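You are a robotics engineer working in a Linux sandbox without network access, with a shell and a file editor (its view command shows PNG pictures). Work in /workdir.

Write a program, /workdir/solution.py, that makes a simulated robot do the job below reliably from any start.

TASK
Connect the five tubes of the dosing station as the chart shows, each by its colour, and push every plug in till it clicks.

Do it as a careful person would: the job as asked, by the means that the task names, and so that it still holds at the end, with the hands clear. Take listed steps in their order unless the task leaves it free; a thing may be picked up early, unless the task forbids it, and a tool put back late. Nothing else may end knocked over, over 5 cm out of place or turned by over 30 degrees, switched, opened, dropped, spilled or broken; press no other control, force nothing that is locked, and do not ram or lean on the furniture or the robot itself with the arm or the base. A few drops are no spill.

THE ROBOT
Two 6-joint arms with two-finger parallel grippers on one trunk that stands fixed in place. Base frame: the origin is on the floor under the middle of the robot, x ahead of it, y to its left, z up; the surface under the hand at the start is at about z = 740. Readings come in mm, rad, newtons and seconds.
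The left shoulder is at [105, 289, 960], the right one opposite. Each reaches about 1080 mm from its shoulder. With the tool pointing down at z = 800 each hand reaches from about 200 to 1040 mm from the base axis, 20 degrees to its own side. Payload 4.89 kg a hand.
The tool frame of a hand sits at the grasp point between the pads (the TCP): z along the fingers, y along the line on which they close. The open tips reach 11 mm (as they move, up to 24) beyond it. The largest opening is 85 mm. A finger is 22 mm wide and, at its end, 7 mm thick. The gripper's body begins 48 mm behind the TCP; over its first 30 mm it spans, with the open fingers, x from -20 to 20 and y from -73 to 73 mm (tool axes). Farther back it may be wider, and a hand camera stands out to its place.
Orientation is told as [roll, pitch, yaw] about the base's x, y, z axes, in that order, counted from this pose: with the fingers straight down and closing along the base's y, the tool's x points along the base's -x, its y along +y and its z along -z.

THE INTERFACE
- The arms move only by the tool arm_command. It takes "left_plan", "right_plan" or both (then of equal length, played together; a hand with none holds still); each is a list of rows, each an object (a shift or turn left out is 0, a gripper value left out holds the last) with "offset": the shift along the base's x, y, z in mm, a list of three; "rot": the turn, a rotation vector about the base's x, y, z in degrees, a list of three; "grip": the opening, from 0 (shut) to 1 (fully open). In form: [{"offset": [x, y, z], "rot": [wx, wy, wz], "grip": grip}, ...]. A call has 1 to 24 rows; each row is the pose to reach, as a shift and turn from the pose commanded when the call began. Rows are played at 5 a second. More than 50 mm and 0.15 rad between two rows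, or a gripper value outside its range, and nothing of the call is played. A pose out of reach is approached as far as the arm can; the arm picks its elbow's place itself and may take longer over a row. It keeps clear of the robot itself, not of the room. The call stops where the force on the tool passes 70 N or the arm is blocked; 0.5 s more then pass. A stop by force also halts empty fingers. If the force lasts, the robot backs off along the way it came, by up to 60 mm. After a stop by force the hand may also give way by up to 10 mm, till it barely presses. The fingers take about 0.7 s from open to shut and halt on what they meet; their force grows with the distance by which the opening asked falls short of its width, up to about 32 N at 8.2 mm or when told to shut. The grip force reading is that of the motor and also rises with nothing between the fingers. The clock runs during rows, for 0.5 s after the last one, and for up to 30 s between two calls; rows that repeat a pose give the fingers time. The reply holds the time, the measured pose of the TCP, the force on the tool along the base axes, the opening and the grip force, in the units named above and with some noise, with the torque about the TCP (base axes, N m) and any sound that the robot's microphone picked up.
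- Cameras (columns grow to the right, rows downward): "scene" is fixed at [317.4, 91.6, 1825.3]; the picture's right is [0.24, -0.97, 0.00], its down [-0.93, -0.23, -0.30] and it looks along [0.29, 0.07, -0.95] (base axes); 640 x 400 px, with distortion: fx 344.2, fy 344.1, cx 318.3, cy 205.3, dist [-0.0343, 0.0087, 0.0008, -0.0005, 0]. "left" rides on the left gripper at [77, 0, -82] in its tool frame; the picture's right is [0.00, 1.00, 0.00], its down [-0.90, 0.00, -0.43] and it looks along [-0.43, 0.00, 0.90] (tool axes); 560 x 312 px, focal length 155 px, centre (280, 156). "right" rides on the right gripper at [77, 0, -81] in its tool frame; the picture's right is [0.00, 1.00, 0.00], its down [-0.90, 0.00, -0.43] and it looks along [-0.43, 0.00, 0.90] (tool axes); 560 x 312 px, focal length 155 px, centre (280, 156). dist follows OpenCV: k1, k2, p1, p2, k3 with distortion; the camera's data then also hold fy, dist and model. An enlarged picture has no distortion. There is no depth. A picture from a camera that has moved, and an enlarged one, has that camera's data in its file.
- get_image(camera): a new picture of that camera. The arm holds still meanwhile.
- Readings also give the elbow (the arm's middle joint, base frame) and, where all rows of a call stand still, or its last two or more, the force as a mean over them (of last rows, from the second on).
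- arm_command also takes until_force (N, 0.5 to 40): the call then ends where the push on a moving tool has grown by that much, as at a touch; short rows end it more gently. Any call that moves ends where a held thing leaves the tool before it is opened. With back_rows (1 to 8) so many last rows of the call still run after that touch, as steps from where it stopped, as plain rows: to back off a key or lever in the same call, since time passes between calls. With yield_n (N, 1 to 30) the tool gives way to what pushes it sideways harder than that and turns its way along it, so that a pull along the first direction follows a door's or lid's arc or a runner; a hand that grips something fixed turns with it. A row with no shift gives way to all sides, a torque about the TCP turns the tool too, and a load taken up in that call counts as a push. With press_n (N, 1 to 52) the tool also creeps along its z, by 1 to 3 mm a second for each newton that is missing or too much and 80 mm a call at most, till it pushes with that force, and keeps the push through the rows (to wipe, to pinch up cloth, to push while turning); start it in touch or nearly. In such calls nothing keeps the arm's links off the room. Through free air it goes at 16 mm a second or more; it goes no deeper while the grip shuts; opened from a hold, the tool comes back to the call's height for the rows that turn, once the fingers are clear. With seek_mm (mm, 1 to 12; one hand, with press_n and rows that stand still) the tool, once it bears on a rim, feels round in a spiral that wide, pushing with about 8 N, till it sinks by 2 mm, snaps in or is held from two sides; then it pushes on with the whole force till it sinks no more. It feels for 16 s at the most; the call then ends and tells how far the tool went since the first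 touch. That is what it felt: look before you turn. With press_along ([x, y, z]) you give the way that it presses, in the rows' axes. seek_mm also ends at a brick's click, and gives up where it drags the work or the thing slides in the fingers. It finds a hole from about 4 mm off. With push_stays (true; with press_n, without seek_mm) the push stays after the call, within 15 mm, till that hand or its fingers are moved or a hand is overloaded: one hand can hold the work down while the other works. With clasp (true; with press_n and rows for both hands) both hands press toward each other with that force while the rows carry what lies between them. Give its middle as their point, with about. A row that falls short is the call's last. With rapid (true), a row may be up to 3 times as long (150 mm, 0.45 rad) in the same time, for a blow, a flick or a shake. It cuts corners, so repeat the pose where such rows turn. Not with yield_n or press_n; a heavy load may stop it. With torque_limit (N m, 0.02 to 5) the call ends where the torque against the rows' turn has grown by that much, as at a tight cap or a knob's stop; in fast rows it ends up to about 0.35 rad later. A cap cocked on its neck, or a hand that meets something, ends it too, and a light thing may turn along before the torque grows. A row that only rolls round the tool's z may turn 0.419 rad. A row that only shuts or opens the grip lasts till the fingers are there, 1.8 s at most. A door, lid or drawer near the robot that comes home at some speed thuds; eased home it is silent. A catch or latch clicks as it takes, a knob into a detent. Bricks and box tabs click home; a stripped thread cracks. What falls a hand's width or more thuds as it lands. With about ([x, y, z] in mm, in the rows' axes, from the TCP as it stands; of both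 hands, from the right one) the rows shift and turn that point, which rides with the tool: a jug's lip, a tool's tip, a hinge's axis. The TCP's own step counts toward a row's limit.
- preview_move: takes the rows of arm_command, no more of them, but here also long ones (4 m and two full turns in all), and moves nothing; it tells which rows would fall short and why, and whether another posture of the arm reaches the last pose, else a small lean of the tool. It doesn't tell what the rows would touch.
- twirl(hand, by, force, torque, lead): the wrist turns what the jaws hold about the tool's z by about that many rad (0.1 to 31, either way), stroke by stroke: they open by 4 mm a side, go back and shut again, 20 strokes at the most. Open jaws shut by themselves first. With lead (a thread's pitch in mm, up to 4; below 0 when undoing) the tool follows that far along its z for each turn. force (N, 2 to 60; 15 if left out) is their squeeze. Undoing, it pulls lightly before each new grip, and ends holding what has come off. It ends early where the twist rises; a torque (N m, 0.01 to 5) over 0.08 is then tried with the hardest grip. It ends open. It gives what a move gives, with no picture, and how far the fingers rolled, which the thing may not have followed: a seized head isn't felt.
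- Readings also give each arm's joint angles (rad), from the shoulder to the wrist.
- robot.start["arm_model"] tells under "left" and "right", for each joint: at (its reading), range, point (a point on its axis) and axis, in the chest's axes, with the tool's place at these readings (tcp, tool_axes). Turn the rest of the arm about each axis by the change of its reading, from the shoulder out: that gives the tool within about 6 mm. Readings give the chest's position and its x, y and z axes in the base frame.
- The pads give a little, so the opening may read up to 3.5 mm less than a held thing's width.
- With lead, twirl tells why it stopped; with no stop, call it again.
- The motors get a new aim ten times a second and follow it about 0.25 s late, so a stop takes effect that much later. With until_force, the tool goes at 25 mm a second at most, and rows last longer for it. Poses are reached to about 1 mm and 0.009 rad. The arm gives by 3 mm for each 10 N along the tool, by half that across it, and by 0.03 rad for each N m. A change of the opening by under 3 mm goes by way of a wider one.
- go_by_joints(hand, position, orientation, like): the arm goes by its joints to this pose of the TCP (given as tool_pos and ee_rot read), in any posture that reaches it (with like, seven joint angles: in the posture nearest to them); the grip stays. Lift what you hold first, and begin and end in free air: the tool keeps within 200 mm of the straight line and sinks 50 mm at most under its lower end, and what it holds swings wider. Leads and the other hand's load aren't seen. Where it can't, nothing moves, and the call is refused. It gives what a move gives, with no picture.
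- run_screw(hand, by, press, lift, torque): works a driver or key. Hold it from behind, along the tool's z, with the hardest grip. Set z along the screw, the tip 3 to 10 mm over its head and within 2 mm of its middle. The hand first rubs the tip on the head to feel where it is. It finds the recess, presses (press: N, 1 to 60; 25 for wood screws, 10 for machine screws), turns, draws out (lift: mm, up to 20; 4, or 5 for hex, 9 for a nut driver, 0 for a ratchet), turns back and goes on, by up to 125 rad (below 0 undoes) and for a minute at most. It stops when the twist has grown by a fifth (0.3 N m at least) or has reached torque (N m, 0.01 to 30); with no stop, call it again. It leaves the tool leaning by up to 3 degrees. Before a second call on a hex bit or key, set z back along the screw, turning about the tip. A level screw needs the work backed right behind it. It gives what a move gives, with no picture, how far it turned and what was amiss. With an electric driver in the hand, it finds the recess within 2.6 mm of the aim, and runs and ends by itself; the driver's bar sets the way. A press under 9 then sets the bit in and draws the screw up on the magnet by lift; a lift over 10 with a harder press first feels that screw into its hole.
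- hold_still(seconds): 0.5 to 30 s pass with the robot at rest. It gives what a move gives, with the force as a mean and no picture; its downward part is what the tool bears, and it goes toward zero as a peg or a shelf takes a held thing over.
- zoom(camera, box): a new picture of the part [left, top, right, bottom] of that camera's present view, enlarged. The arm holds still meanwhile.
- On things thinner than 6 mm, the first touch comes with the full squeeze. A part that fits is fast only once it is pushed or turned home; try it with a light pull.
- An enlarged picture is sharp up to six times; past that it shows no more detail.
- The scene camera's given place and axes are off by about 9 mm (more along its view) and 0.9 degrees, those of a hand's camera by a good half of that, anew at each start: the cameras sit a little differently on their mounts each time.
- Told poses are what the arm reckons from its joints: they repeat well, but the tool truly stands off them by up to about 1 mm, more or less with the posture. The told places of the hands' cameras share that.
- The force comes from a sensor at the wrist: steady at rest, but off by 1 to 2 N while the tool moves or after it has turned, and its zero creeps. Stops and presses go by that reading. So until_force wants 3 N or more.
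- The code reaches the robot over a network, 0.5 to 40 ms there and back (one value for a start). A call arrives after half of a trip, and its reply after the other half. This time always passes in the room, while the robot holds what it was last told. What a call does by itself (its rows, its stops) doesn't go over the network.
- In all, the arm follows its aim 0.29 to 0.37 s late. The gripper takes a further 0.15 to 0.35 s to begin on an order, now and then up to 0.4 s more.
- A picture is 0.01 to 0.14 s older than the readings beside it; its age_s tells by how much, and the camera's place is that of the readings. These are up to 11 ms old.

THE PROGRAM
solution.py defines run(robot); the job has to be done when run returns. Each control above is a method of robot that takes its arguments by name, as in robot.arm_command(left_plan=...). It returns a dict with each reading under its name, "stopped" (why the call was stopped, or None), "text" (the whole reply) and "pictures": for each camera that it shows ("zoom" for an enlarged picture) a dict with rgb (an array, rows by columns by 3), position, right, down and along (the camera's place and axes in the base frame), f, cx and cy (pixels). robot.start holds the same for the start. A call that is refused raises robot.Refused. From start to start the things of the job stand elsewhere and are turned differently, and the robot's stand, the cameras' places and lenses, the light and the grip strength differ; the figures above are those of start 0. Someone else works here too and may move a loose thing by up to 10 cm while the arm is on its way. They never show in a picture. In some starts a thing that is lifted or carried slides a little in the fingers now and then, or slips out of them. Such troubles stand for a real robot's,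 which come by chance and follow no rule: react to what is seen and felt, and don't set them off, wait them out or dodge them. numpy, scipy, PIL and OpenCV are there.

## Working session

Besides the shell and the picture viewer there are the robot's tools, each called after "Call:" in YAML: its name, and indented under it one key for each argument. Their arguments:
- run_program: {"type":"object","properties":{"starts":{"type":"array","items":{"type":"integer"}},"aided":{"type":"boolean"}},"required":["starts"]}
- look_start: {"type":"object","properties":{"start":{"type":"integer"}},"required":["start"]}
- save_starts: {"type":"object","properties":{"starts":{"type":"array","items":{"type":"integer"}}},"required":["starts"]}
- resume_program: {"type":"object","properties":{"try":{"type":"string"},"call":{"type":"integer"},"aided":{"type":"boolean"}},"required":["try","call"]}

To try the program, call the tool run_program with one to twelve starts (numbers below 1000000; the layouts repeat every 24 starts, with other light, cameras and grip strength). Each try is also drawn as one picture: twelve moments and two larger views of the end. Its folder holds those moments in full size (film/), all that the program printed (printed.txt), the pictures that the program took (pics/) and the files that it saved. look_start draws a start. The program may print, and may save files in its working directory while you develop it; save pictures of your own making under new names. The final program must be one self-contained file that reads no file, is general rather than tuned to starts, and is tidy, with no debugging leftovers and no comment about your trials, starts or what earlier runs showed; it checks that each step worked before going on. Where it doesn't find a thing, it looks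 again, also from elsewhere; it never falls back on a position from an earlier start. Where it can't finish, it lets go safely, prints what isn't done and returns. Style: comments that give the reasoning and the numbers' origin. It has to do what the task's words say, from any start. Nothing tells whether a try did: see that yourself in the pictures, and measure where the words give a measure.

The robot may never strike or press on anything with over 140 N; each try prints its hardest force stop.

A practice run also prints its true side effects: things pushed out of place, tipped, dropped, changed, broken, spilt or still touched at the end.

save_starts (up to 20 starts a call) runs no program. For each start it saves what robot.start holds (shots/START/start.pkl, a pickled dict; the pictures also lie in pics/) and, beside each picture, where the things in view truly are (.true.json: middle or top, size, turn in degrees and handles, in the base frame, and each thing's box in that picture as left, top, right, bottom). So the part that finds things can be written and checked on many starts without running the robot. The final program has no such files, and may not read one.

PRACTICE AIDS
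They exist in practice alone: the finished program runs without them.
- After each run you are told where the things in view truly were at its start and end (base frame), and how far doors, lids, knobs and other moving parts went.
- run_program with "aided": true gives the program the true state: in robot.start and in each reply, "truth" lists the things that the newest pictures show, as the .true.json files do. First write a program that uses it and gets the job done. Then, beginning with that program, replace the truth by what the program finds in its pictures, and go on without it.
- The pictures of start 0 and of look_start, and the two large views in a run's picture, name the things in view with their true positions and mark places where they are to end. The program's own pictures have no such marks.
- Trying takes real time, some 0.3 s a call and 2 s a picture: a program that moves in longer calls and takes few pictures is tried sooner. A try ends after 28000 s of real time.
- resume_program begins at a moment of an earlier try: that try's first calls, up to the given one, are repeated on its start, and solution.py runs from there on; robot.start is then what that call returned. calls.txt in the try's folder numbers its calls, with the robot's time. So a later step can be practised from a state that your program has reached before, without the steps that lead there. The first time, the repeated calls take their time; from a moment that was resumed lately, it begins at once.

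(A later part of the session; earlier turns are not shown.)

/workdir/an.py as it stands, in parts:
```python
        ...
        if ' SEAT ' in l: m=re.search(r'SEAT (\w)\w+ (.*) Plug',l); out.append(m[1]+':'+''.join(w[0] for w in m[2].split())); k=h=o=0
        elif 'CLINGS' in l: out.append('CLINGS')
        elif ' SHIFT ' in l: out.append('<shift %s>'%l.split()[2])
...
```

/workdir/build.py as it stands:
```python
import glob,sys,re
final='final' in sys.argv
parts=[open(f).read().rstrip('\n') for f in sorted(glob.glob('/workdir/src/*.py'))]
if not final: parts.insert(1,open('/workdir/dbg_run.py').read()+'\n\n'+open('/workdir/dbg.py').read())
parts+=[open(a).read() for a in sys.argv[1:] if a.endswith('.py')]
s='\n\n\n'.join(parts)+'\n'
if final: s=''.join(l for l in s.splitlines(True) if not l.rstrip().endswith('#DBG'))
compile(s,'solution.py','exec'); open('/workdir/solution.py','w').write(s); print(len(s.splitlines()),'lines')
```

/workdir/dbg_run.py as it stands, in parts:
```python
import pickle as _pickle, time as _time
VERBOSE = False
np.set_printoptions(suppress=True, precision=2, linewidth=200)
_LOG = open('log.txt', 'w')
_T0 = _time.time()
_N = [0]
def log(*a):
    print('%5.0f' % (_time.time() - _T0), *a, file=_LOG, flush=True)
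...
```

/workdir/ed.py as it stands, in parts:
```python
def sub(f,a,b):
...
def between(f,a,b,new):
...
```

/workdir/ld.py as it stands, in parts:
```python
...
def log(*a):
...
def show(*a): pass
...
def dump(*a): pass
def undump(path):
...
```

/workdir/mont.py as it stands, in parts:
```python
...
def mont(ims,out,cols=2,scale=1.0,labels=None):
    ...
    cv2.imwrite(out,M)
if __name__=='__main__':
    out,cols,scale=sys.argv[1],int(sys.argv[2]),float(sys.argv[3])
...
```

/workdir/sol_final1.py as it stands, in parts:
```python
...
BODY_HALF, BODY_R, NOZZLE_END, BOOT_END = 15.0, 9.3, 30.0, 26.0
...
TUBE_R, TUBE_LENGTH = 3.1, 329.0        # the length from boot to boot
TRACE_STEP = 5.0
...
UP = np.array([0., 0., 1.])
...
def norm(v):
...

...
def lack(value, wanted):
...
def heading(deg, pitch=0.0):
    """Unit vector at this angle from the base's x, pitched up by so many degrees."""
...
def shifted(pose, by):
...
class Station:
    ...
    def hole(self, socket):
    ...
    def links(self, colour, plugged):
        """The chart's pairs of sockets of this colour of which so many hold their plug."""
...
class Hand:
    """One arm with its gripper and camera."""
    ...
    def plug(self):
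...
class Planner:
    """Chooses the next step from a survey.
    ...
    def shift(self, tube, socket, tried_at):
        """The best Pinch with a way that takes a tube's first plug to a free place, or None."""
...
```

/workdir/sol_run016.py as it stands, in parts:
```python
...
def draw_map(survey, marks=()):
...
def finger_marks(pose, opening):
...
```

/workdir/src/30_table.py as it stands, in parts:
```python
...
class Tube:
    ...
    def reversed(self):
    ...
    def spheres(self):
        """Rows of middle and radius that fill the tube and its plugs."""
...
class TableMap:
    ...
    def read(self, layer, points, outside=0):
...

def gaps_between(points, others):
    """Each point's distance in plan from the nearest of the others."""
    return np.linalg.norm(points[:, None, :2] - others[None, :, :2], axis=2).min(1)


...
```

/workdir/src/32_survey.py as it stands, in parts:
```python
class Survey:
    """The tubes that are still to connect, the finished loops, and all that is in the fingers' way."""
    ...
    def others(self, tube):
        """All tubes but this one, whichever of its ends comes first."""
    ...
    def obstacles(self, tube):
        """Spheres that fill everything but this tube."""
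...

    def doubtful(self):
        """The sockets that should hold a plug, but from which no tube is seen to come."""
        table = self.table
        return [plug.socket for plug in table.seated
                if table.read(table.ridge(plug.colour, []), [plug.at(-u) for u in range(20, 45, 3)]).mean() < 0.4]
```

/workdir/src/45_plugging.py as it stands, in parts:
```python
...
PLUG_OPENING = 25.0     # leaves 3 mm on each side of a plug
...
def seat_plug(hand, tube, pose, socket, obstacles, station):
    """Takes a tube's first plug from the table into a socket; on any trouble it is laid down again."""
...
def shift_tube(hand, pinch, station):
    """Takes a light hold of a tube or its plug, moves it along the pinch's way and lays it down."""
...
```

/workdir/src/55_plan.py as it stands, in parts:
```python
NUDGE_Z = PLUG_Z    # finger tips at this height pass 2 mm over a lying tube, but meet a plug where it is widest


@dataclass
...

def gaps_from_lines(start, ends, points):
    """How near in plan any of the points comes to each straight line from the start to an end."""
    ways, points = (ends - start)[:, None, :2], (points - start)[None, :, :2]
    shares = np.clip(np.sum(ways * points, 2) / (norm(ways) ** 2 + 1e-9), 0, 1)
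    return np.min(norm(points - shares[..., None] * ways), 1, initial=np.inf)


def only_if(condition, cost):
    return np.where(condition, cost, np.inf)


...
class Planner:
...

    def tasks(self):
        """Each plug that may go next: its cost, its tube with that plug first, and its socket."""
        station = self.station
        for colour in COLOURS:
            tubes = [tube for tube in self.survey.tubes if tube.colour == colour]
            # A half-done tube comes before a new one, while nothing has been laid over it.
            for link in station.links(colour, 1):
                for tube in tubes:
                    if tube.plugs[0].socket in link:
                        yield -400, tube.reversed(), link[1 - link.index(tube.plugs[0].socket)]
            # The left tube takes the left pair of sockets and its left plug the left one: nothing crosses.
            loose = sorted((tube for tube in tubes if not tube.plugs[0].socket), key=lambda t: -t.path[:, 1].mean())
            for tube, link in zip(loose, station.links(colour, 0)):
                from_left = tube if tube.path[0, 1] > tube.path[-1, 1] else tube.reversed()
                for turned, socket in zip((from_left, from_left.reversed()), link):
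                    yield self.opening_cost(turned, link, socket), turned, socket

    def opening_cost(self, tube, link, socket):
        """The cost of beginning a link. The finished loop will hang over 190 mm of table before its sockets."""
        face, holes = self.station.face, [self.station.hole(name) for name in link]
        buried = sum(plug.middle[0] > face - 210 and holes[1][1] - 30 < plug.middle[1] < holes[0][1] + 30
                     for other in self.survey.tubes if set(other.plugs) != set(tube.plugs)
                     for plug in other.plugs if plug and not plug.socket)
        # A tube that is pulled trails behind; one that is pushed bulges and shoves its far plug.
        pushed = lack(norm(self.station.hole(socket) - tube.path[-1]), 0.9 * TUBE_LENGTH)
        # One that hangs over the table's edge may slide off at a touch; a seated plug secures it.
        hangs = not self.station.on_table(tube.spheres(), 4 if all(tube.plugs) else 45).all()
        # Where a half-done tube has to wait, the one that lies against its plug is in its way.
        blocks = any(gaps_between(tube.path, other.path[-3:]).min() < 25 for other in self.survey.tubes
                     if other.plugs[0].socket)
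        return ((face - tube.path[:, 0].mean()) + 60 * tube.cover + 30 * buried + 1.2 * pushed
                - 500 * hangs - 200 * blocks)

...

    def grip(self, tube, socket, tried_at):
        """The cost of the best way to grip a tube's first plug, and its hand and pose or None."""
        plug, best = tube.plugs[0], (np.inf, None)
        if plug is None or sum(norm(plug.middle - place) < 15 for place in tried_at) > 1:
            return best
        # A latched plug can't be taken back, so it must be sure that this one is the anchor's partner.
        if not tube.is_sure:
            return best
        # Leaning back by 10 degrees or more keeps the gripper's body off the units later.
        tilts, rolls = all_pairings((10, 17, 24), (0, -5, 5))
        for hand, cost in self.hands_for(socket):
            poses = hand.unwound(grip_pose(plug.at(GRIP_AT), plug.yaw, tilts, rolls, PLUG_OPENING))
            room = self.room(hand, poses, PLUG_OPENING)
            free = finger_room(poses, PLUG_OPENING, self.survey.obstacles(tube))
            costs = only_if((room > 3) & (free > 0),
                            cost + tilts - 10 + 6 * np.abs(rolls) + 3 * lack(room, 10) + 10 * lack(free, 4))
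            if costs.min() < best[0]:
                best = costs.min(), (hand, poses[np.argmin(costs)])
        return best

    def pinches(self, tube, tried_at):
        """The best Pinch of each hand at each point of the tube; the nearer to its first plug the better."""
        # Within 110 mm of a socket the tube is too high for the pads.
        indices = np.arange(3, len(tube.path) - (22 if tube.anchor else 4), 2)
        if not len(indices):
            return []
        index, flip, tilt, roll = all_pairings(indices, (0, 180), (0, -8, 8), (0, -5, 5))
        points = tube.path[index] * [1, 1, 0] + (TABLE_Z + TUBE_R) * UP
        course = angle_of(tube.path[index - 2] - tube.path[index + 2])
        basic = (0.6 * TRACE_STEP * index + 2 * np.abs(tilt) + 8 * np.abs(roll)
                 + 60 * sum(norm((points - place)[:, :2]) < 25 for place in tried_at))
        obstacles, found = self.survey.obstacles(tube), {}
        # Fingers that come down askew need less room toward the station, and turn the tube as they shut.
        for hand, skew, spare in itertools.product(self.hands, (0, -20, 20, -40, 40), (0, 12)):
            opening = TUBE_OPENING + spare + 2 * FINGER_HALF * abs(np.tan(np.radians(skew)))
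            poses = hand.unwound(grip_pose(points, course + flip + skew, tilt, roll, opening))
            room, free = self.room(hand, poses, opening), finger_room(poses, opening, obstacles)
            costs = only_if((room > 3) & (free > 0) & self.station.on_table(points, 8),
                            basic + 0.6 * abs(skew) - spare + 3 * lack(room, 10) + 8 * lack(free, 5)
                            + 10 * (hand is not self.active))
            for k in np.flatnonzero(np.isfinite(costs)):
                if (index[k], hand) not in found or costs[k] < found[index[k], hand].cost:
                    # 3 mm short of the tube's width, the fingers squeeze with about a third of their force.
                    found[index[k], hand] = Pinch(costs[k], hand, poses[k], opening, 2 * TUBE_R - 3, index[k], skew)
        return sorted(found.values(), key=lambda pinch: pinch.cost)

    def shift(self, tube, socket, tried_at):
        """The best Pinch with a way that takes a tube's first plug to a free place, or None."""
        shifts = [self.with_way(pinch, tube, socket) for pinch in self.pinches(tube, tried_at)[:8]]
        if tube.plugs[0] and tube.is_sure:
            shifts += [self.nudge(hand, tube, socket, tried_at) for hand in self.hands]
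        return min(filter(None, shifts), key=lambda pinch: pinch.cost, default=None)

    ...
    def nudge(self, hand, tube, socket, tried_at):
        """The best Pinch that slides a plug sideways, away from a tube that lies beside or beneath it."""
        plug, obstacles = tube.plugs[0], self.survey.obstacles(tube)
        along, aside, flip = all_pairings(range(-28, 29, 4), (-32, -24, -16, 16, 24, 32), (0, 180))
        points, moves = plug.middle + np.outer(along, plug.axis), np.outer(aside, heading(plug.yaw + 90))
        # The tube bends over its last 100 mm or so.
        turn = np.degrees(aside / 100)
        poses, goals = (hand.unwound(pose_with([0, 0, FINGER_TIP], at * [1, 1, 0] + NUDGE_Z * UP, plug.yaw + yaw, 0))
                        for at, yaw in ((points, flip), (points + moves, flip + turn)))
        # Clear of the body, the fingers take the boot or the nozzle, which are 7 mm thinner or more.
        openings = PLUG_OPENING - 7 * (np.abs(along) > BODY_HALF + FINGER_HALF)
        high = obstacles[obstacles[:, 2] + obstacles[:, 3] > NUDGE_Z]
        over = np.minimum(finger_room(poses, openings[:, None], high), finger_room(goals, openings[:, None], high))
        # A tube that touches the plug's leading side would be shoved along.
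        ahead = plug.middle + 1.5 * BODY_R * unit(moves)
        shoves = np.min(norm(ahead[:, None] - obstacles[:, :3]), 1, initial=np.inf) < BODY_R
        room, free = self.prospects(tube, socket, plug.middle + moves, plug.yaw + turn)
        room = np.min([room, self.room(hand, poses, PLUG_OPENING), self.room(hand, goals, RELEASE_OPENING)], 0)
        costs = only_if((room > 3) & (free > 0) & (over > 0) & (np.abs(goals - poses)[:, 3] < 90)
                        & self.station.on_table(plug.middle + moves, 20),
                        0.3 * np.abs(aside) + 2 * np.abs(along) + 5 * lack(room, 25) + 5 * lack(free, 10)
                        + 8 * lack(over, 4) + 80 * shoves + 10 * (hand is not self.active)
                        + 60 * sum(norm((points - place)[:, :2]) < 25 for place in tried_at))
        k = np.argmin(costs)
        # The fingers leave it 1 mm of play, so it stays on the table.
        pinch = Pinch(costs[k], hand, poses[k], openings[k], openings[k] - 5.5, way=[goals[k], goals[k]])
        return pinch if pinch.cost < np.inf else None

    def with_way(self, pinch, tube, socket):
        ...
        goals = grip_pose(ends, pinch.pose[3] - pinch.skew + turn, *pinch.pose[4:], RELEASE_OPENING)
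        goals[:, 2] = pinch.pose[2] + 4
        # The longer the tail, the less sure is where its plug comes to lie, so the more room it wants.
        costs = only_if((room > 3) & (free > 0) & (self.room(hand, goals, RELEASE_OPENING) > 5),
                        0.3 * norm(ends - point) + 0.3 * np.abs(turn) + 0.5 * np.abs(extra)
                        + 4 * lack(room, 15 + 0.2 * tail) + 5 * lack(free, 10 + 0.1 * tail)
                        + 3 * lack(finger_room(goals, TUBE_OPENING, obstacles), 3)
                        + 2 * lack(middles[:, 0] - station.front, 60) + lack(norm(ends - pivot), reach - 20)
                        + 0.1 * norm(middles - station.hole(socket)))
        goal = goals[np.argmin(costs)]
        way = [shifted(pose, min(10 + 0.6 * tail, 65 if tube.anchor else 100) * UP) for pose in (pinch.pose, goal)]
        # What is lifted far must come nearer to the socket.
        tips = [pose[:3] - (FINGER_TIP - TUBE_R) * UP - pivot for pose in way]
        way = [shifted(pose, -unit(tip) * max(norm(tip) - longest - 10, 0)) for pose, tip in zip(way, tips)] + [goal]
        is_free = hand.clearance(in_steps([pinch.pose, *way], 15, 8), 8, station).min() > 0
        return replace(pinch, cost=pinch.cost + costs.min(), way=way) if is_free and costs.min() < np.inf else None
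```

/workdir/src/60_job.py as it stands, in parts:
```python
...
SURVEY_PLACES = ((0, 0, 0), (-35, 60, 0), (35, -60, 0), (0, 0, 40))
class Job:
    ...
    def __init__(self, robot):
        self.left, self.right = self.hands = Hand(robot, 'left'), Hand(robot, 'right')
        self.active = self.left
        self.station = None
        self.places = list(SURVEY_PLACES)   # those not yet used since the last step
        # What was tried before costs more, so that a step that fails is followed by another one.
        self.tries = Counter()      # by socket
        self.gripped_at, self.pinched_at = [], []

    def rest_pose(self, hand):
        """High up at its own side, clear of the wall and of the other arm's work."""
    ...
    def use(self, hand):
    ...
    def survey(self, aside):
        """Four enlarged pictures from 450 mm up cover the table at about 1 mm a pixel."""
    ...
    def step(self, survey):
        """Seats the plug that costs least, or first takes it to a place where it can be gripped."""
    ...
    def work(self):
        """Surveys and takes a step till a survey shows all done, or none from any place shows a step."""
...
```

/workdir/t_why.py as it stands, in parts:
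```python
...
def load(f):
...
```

View /workdir/v/a.png

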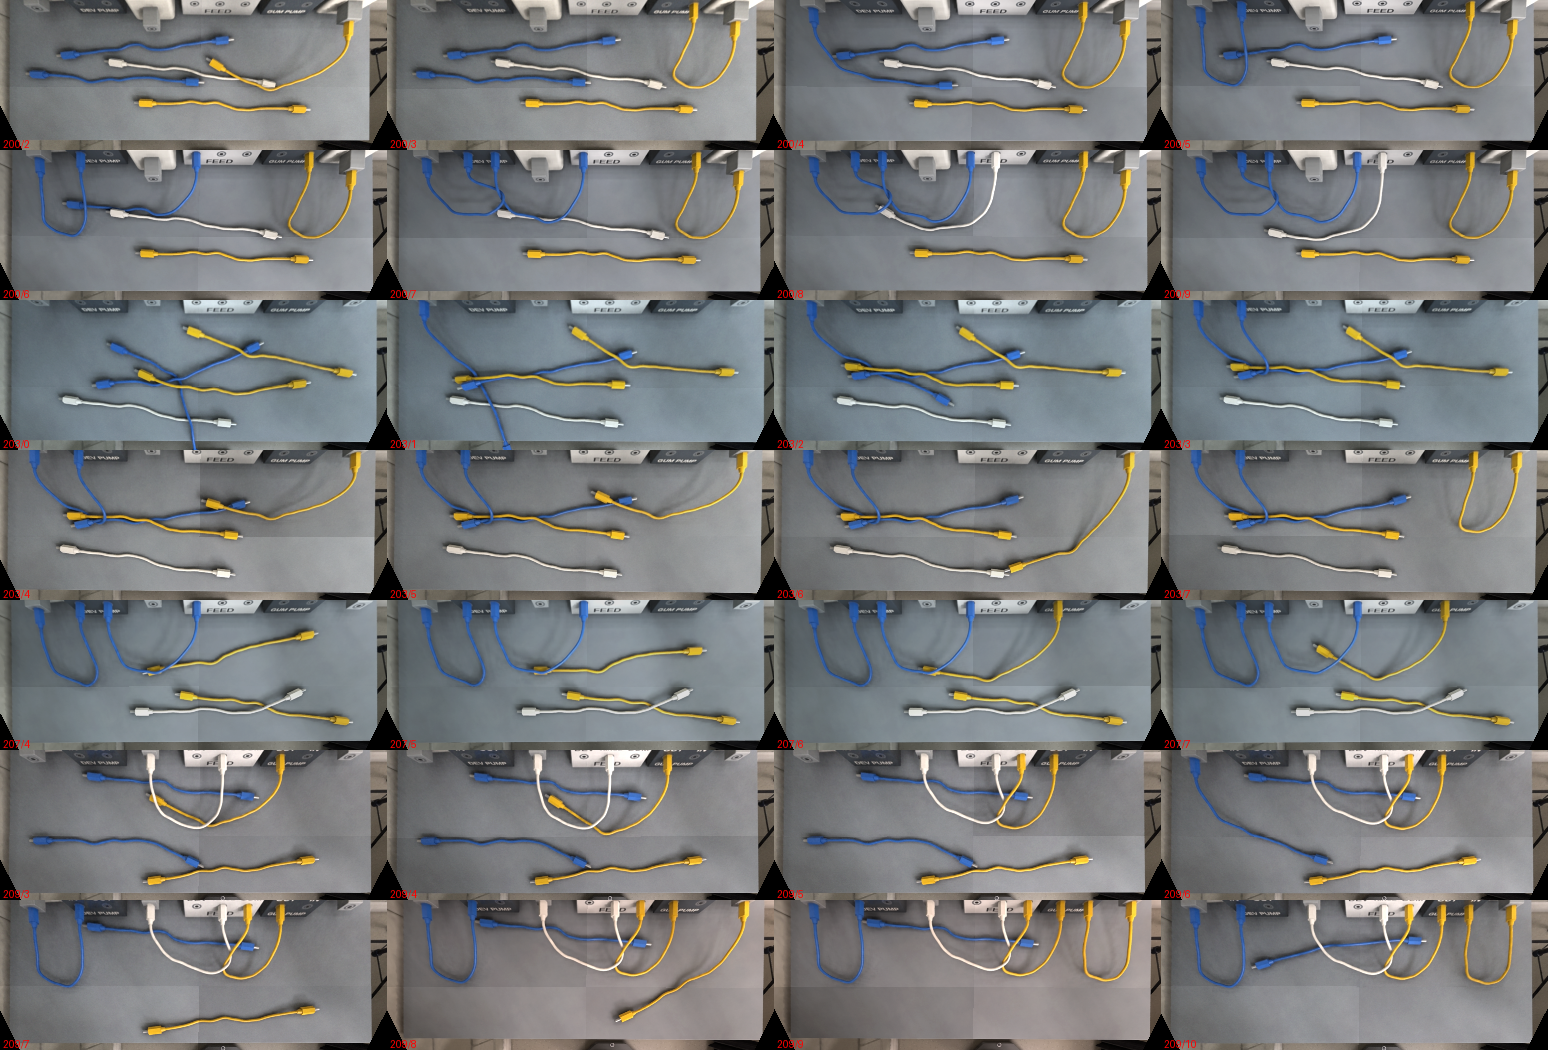

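```bash
cd /workdir && cp -r src src_run020
cat ed.py; sed -n 1,14p src/60_job.py >/dev/null; sed -n 68,100p src/60_job.py; ls src/30* src/32*; grep -n "cover" src/*.py | cut -c1-150
```

```text
def sub(f,a,b):
    f='/workdir/src/'+f; s=open(f).read(); assert s.count(a)==1,(f,a,s.count(a)); open(f,'w').write(s.replace(a,b))
def between(f,a,b,new):
    f='/workdir/src/'+f; s=open(f).read(); i=s.index(a); j=s.index(b,i) if b else len(s); open(f,'w').write(s[:i]+new+s[j:])
        station.seated -= empty
        return not empty

    def step(self, survey):
        """Seats the plug that costs least, or first takes it to a place where it can be gripped."""
        planner = Planner(survey, self.station, self.hands, self.active)
        options = []
        for cost, tube, socket in planner.tasks():
            grip_cost, grip = planner.grip(tube, socket, self.gripped_at)
            # A plug that has to be shifted first costs about as much as two tubes lying on it.
            options.append((cost + 100 * self.tries[socket] + min(grip_cost, 120), tube, socket, grip))
        log('options', [(round(o[0]), o[2], bool(o[3])) for o in options])  #DBG
        for _, tube, socket, grip in sorted(options, key=lambda option: option[0]):
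            pinch = None if grip else planner.shift(tube, socket, self.pinched_at)
            if grip or pinch:
                self.places = list(SURVEY_PLACES)
                self.tries[socket] += 1
            if grip:
                hand, pose = grip
                log('SEAT', hand.name, socket, tube.plugs[0], pose)  #DBG
                show('map', draw_map(survey, [finger_marks(pose, PLUG_OPENING)]))  #DBG
                self.gripped_at.append(tube.plugs[0].middle)
                seat_plug(self.use(hand), tube, pose, socket, survey.obstacles(tube), self.station)
                return
            if pinch:
                log('SHIFT', '%d%s' % (pinch.cost, 'n' * int(pinch.shut_to > 5)), pinch.hand.name, socket, pinch.pose, pinch.way[-1], pinch.opening)  #DBG
                show('map', draw_map(survey, [finger_marks(pinch.pose, pinch.opening), finger_marks(pinch.way[-1], 8)]))  #DBG
                self.pinched_at.append(pinch.pose[:3])
                shift_tube(self.use(pinch.hand), pinch, self.station)
                return
        show('map', draw_map(survey))  #DBG

    def work(self):
src/30_table.py
src/32_survey.py
src/30_table.py:50:    cover: float = 0.0      # about how many other tubes lie across it
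src/30_table.py:164:        """The cells that these tubes cover."""
src/30_table.py:259:    def count_cover(self, tubes):
src/30_table.py:266:                    tube.cover += float(hidden.max() > 0.6)
src/30_table.py:267:            tube.cover += sum(0.5 for other in tubes if other is not tube and other.colour == tube.colour
src/32_survey.py:18:        table.count_cover(self.tubes)
src/55_plan.py:82:        return ((face - tube.path[:, 0].mean()) + 60 * tube.cover + 30 * buried + 1.2 * pushed
src/60_job.py:51:        """Four enlarged pictures from 450 mm up cover the table at about 1 mm a pixel."""
```

```bash
cd /workdir && python - <<'E'
from ed import *
sub('30_table.py','''    cover: float = 0.0      # about how many other tubes lie across it
''','''    cover: float = 0.0      # about how many other tubes lie across it
    under: tuple = ()       # the other colours that are seen to lie on it
''')
between('30_table.py','''            for colour in COLOURS:
                if colour != tube.colour:''','''

def gaps_between''','''            hidden = [self.read(self.shares[..., colour] - self.shares[..., tube.colour], line) for colour in COLOURS]
            tube.under = tuple(colour for colour in COLOURS if hidden[colour].max() > 0.6)
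            tube.cover = len(tube.under) + sum(0.5 for other in tubes if other is not tube
                                               and other.colour == tube.colour
                                               and gaps_between(tube.path, other.path).min() < 4.5)
''')
sub('32_survey.py','''    def doubtful(self):''','''    def lying_on(self, tube):
        """The paths of the hanging tubes that cross this one from above, as one of its own colour may."""
        return [other.path for other in self.others(tube)
                if other.plugs[0].socket and other.colour in (tube.colour, *tube.under)
                and gaps_between(tube.spheres(), other.path).min() < BODY_R + TUBE_R]

    def doubtful(self):''')
between('55_plan.py','def gaps_from_lines','def only_if','''def gaps_from_lines(starts, ends, points):
    """How near in plan any of the points comes to each straight line from a start to an end."""
    ways, points = (ends - starts)[..., None, :2], points[:, :2] - starts[..., None, :2]
    shares = np.clip(np.sum(ways * points, -1) / (norm(ways) ** 2 + 1e-9), 0, 1)
    return np.min(norm(points - shares[..., None] * ways), -1, initial=np.inf)


def gets_hooked(middles, yaws, hole, loops):
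    """Whether a plug would go from each place to the hole over a loop that its tube runs beneath.

    The two tubes would then hang in each other like the links of a chain. No loop is 200 mm wide.
    """
    behind = middles - 200 * heading(yaws)
    return np.any([np.maximum(gaps_from_lines(middles, hole, loop), gaps_from_lines(middles, behind, loop)) < 15
                   for loop in loops], 0)


def loop_between(left, right):
    """About where a finished tube hangs: a U that reaches 170 to 195 mm out, the narrower the farther."""
    angles = np.linspace(0, np.pi, 60)[:, None]
    depth = 215 - norm(left - right) / 4
    return (left + right) / 2 + (left - right) / 2 * np.cos(angles) - heading(0) * depth * np.sqrt(np.sin(angles))


''')
sub('55_plan.py','''meet a plug where it is widest
''','''meet a plug where it is widest
HOOKED = 400.0      # the cost of hooking two tubes into each other: more than that of any sound shift
''')
between('55_plan.py','    def tasks(self):','        # A tube that is pulled trails','''    def assignments(self):
        """Each loose plug's tube with that plug first, its socket, and the chart's pair of sockets."""
        station = self.station
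        for colour in COLOURS:
            tubes = [tube for tube in self.survey.tubes if tube.colour == colour]
            for link in station.links(colour, 1):
                for tube in tubes:
                    if tube.plugs[0].socket in link:
                        yield tube.reversed(), link[1 - link.index(tube.plugs[0].socket)], link
            # The left tube takes the left pair of sockets and its left plug the left one: nothing crosses.
            loose = sorted((tube for tube in tubes if not tube.plugs[0].socket), key=lambda t: -t.path[:, 1].mean())
            for tube, link in zip(loose, station.links(colour, 0)):
                from_left = tube if tube.path[0, 1] > tube.path[-1, 1] else tube.reversed()
                for turned, socket in zip((from_left, from_left.reversed()), link):
                    yield turned, socket, link

    def tasks(self):
        """Each plug that may go next: its cost, its tube with that plug first, and its socket."""
        for tube, socket, link in self.assignments():
            # A half-done tube comes before a new one, while nothing has been laid over it.
            yield -400 if tube.anchor else self.opening_cost(tube, link, socket), tube, socket

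    def opening_cost(self, tube, link, socket):
        """The cost of beginning a link. Tubes near the units and on top of others come first."""
        # Each plug that the finished loop would trap has to be drawn out from under it.
        loop = loop_between(*map(self.station.hole, link))
        trapped = sum(gets_hooked(other.plugs[0].middle, other.plugs[0].yaw, self.station.hole(its_socket), [loop])
                      for other, its_socket, its_link in self.assignments() if other.plugs[0] and its_link != link)
''')
sub('55_plan.py','''((face - tube.path[:, 0].mean()) + 60 * tube.cover + 30 * buried + 1.2 * pushed
''','''((self.station.face - tube.path[:, 0].mean()) + 60 * tube.cover + SHIFT * trapped + 1.2 * pushed
''')
sub('55_plan.py','''HOOKED = 400.0 ''','''SHIFT = 120.0       # the cost of having to shift a plug first: about that of two tubes lying on it
HOOKED = 400.0 ''')
sub('55_plan.py','''    def grip(self, tube, socket, tried_at):''','''    def hooks(self, tube, socket, middles, yaws):
        """Whether the tube would get hooked in another one if its first plug were taken from these places."""
        return gets_hooked(middles, yaws, self.station.hole(socket), self.survey.lying_on(tube))

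    def grip(self, tube, socket, tried_at):''')
sub('55_plan.py','''                best = costs.min(), (hand, poses[np.argmin(costs)])
        return best
''','''                best = costs.min(), (hand, poses[np.argmin(costs)])
        return best[0] + HOOKED * self.hooks(tube, socket, plug.middle, plug.yaw), best[1]
''')
sub('55_plan.py','def pinches(self, tube, tried_at):','def pinches(self, tube, socket, tried_at):')
sub('55_plan.py','self.pinches(tube, tried_at)[:8]','self.pinches(tube, socket, tried_at)[:8]')
sub('55_plan.py','''        basic = (0.6 * TRACE_STEP * index + 2 * np.abs(tilt) + 8 * np.abs(roll)
''','''        # Only from outside a loop can the tube be drawn out from under it.
        is_inside = self.hooks(tube, socket, points, course)
        basic = (0.6 * TRACE_STEP * index + 2 * np.abs(tilt) + 8 * np.abs(roll) + 100 * is_inside
''')
sub('55_plan.py','''                        + 8 * lack(over, 4) + 80 * shoves + 10 * (hand is not self.active)
''','''                        + 8 * lack(over, 4) + 80 * shoves + 10 * (hand is not self.active)
                        + HOOKED * self.hooks(tube, socket, plug.middle + moves, plug.yaw + turn)
''')
sub('55_plan.py','''                        + 0.1 * norm(middles - station.hole(socket)))
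        goal = goals[np.argmin(costs)]
        way = [shifted(pose, min(10 + 0.6 * tail, 65 if tube.anchor else 100) * UP) for pose in (pinch.pose, goal)]
''','''                        + 0.1 * norm(middles - station.hole(socket)) + HOOKED * self.hooks(tube, socket, middles, yaws))
        goal, lift = goals[np.argmin(costs)], min(10 + 0.6 * tail, 65 if tube.anchor else 100)
        # A tail beneath a loop has to slide out on the table; the fingers just clear the lying plugs.
        if any(gaps_between(np.vstack([plug.middle, path[:pinch.index]]), loop).min() < 15
               for loop in self.survey.lying_on(tube)):
            lift = 20
        way = [shifted(pose, lift * UP) for pose in (pinch.pose, goal)]
''')
between('60_job.py','    def step(self, survey):','    def work(self):','''    def step(self, survey):
        """Seats the plug that costs least, or first takes it to a place where it can be gripped."""
        planner = Planner(survey, self.station, self.hands, self.active)
        options = []
        for cost, tube, socket in planner.tasks():
            grip_cost, grip = planner.grip(tube, socket, self.gripped_at)
            # A plug that has just been freed goes next, while its tube lies on top of those it crosses.
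            cost -= 400 * (socket == self.shifted_for and grip_cost < HOOKED)
            options.append((cost + 100 * self.tries[socket] + min(grip_cost, SHIFT), tube, socket, grip_cost, grip))
        self.shifted_for = None
        log('options', [(round(o[0]), o[2], round(min(o[3], 999))) for o in options])  #DBG
        for _, tube, socket, grip_cost, grip in sorted(options, key=lambda option: option[0]):
            # Two hooked tubes are untidy but connected, so a plug that won't come free is seated all the same.
            wants_shift = not grip or (grip_cost >= HOOKED and self.tries[socket] < 3)
            pinch = planner.shift(tube, socket, self.pinched_at) if wants_shift else None
            if grip or pinch:
                self.places = list(SURVEY_PLACES)
                self.tries[socket] += 1
            if pinch and (not grip or pinch.cost < HOOKED):
                log('SHIFT', '%d%s%s' % (pinch.cost, 'n' * int(pinch.shut_to > 5), 'H' * int(bool(survey.lying_on(tube)))), pinch.hand.name, socket, pinch.pose, pinch.way[-1], pinch.opening)  #DBG
                show('map', draw_map(survey, [finger_marks(pinch.pose, pinch.opening), finger_marks(pinch.way[-1], 8)]))  #DBG
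                self.pinched_at.append(pinch.pose[:3])
                shift_tube(self.use(pinch.hand), pinch, self.station)
                self.shifted_for = socket
                return
            if grip:
                hand, pose = grip
                log('HOOKED' * int(grip_cost >= HOOKED), pinch and pinch.cost)  #DBG
                log('SEAT', hand.name, socket, tube.plugs[0], pose)  #DBG
                show('map', draw_map(survey, [finger_marks(pose, PLUG_OPENING)]))  #DBG
                self.gripped_at.append(tube.plugs[0].middle)
                seat_plug(self.use(hand), tube, pose, socket, survey.obstacles(tube), self.station)
                return
        show('map', draw_map(survey))  #DBG

''')
sub('60_job.py','''        self.gripped_at, self.pinched_at = [], []
''','''        self.gripped_at, self.pinched_at = [], []
        self.shifted_for = None     # the socket whose plug the last step has shifted
''')
s=open('an.py').read().replace("        elif 'CLINGS' in l","        elif 'HOOKED' in l: out.append('HOOKED')\n        elif 'CLINGS' in l"); open('an.py','w').write(s)
E
cat > t_hook.py <<'E'
# t_hook.py RUNS: surveys in which a plug that could go next is hooked or lies under a loop, and the freeing shift
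from ld import *
from mont import mont
from multiprocessing import Pool
import sys,pickle
class R:
    start={k+'_'+n:v for k in('left','right') for n,v in dict(tool_pos=[500,0,1100],ee_rot=[0,0,0],ft_force=[0,0,0],opening=85).items()}
def one(f):
    st,V=undump(f)[:2]
    if len(st.seated)<2 or len(st.seated)>9: return
    S=Survey(V,st); H=Hand(R,'left'),Hand(R,'right'); P=Planner(S,st,H,H[0]); opts=[]
    for c,tube,sock in P.tasks():
        g=P.grip(tube,sock,[]); opts.append((c+min(g[0],SHIFT),tube,sock,g))
    if not opts: return
    c,tube,sock,g=min(opts,key=lambda o:o[0]); p=tube.plugs[0]
    if not p or not S.lying_on(tube): return
    hk=bool(P.hooks(tube,sock,p.middle,p.yaw))
    if g[1] and not hk: return
    s=P.shift(tube,sock,[])
    marks=[np.vstack([finger_marks(s.pose,s.opening),finger_marks(s.way[-1],1)])] if s else []
    return f[5:-11].replace('_start','/')+' %s%s %s'%('H' if hk else '-','g' if g[1] else '-','%d%s'%(s.cost,'n'*int(s.shut_to>5)) if s else 'none'),draw_map(S,marks+[np.array([p.middle,st.hole(sock)])])
if __name__=='__main__':
    F=sorted(f for r in sys.argv[1:] for f in glob.glob('runs/%s_start*/*survey.pkl'%r))
    out=[o for o in Pool().map(one,F,1) if o]
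    print(len(F),'surveys'); print(' | '.join(o[0] for o in out)); pickle.dump(out,open('v/hook.pkl','wb'))
E
nproc; OMP_NUM_THREADS=1 timeout 570 python t_hook.py 016 017
```

```text
2
```

```bash
cd /workdir && ls runs/016_start*/*survey.pkl runs/017_start*/*survey.pkl | wc -l; (OMP_NUM_THREADS=1 python t_hook.py 016 017 > v/hook.txt 2>&1; echo done >> v/hook.txt) ; cat v/hook.txt
```

```text
350
Still running in the background as job /tmp/bash_jobs.1000/ca554574c415 (pid 8213).
```

```bash
cd /workdir && cat v/hook.txt; python - <<'E'
import pickle
from mont import mont
o=pickle.load(open('v/hook.pkl','rb'))
o=[x for x in o if ' H' in x[0]][:18]
mont([x[1] for x in o],'v/a.png',3,0.5,[x[0] for x in o])
E
```

```text
350 surveys
016/151/d045 -- 45 | 016/151/d057 -- 44n | 016/153/d033 H- 98 | 016/155/d033 H- 290 | 016/155/d045 -- 31n | 016/155/d051 H- 193 | 016/155/d057 -- 45 | 016/160/d029 Hg 24 | 016/160/d035 H- 204 | 016/160/d063 H- 160 | 016/160/d065 H- 92 | 016/161/d019 H- 278 | 016/161/d021 Hg 172 | 016/161/d051 H- 85 | 016/162/d051 H- 197 | 016/164/d053 -- 45 | 016/164/d061 H- 96 | 016/165/d025 H- 97 | 016/167/d047 H- 84 | 016/167/d055 Hg 155 | 016/167/d059 Hg 153 | 016/167/d065 H- 199 | 017/168/d037 -- 104 | 017/168/d045 H- 119 | 017/168/d047 Hg 171 | 017/171/d039 Hg 298 | 017/172/d035 Hg 104 | 017/172/d059 H- 113 | 017/175/d027 -- 63 | 017/175/d041 H- 57n | 017/175/d053 -- 53n | 017/179/d037 H- 299 | 017/184/d029 Hg 25 | 017/184/d035 H- 765 | 017/184/d037 H- 187 | 017/184/d063 H- 161 | 017/184/d065 H- 53 | 017/189/d025 H- 90
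done
```

View /workdir/v/a.png

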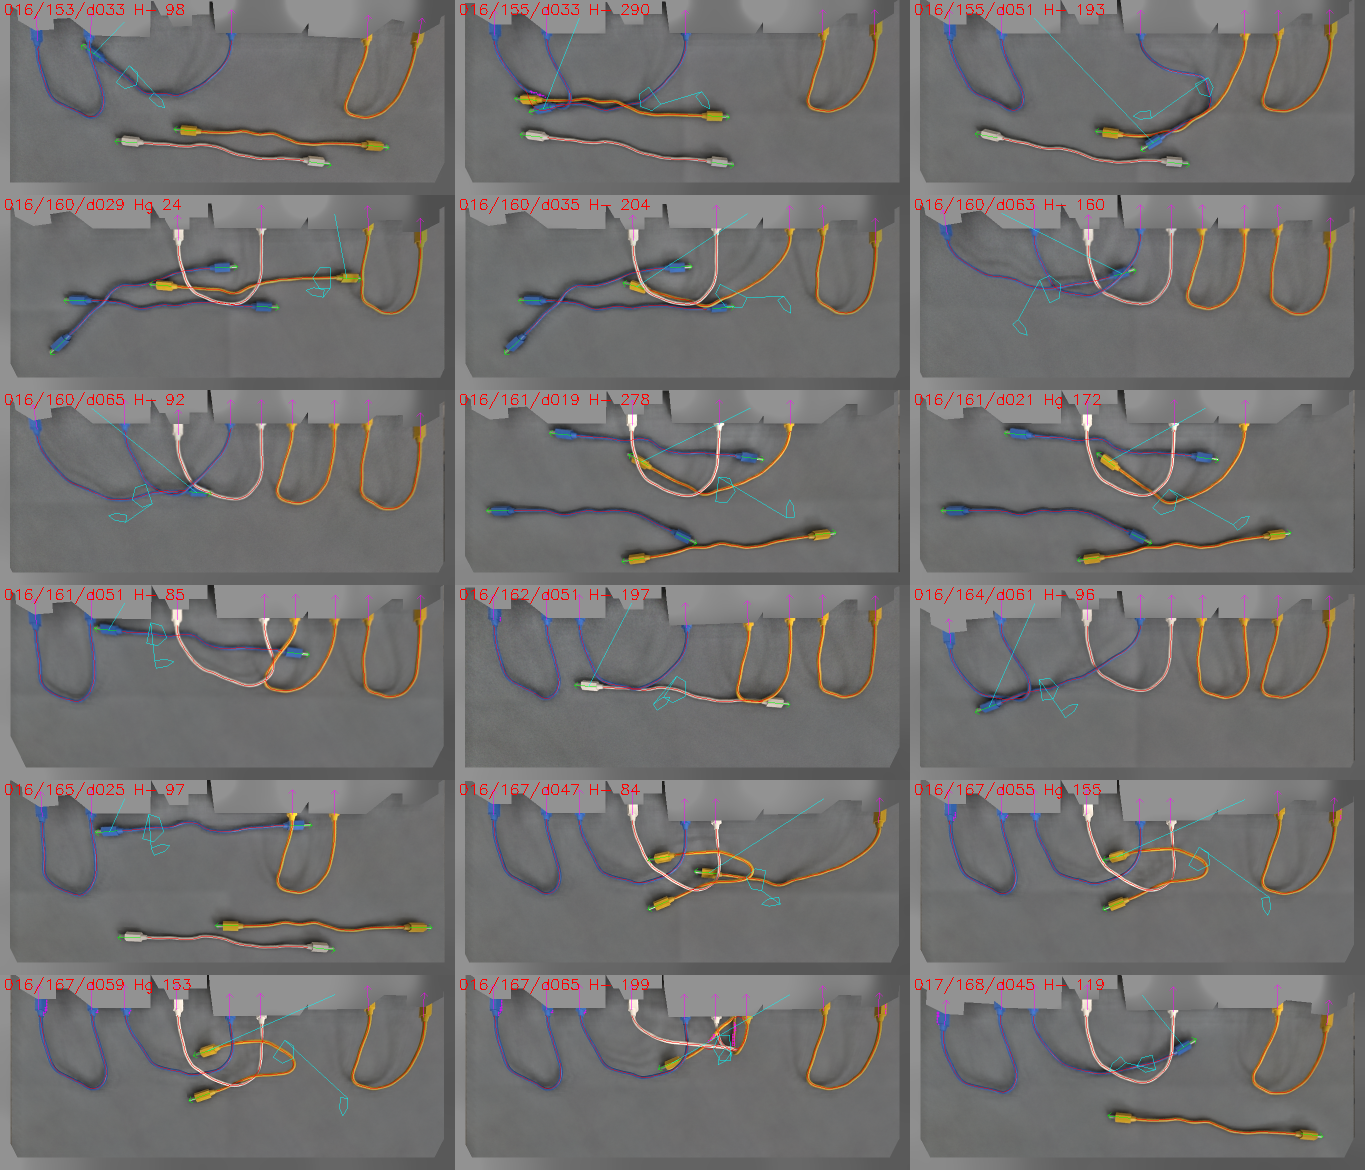

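```bash
cd /workdir && python build.py
```

```text
1814 lines
```

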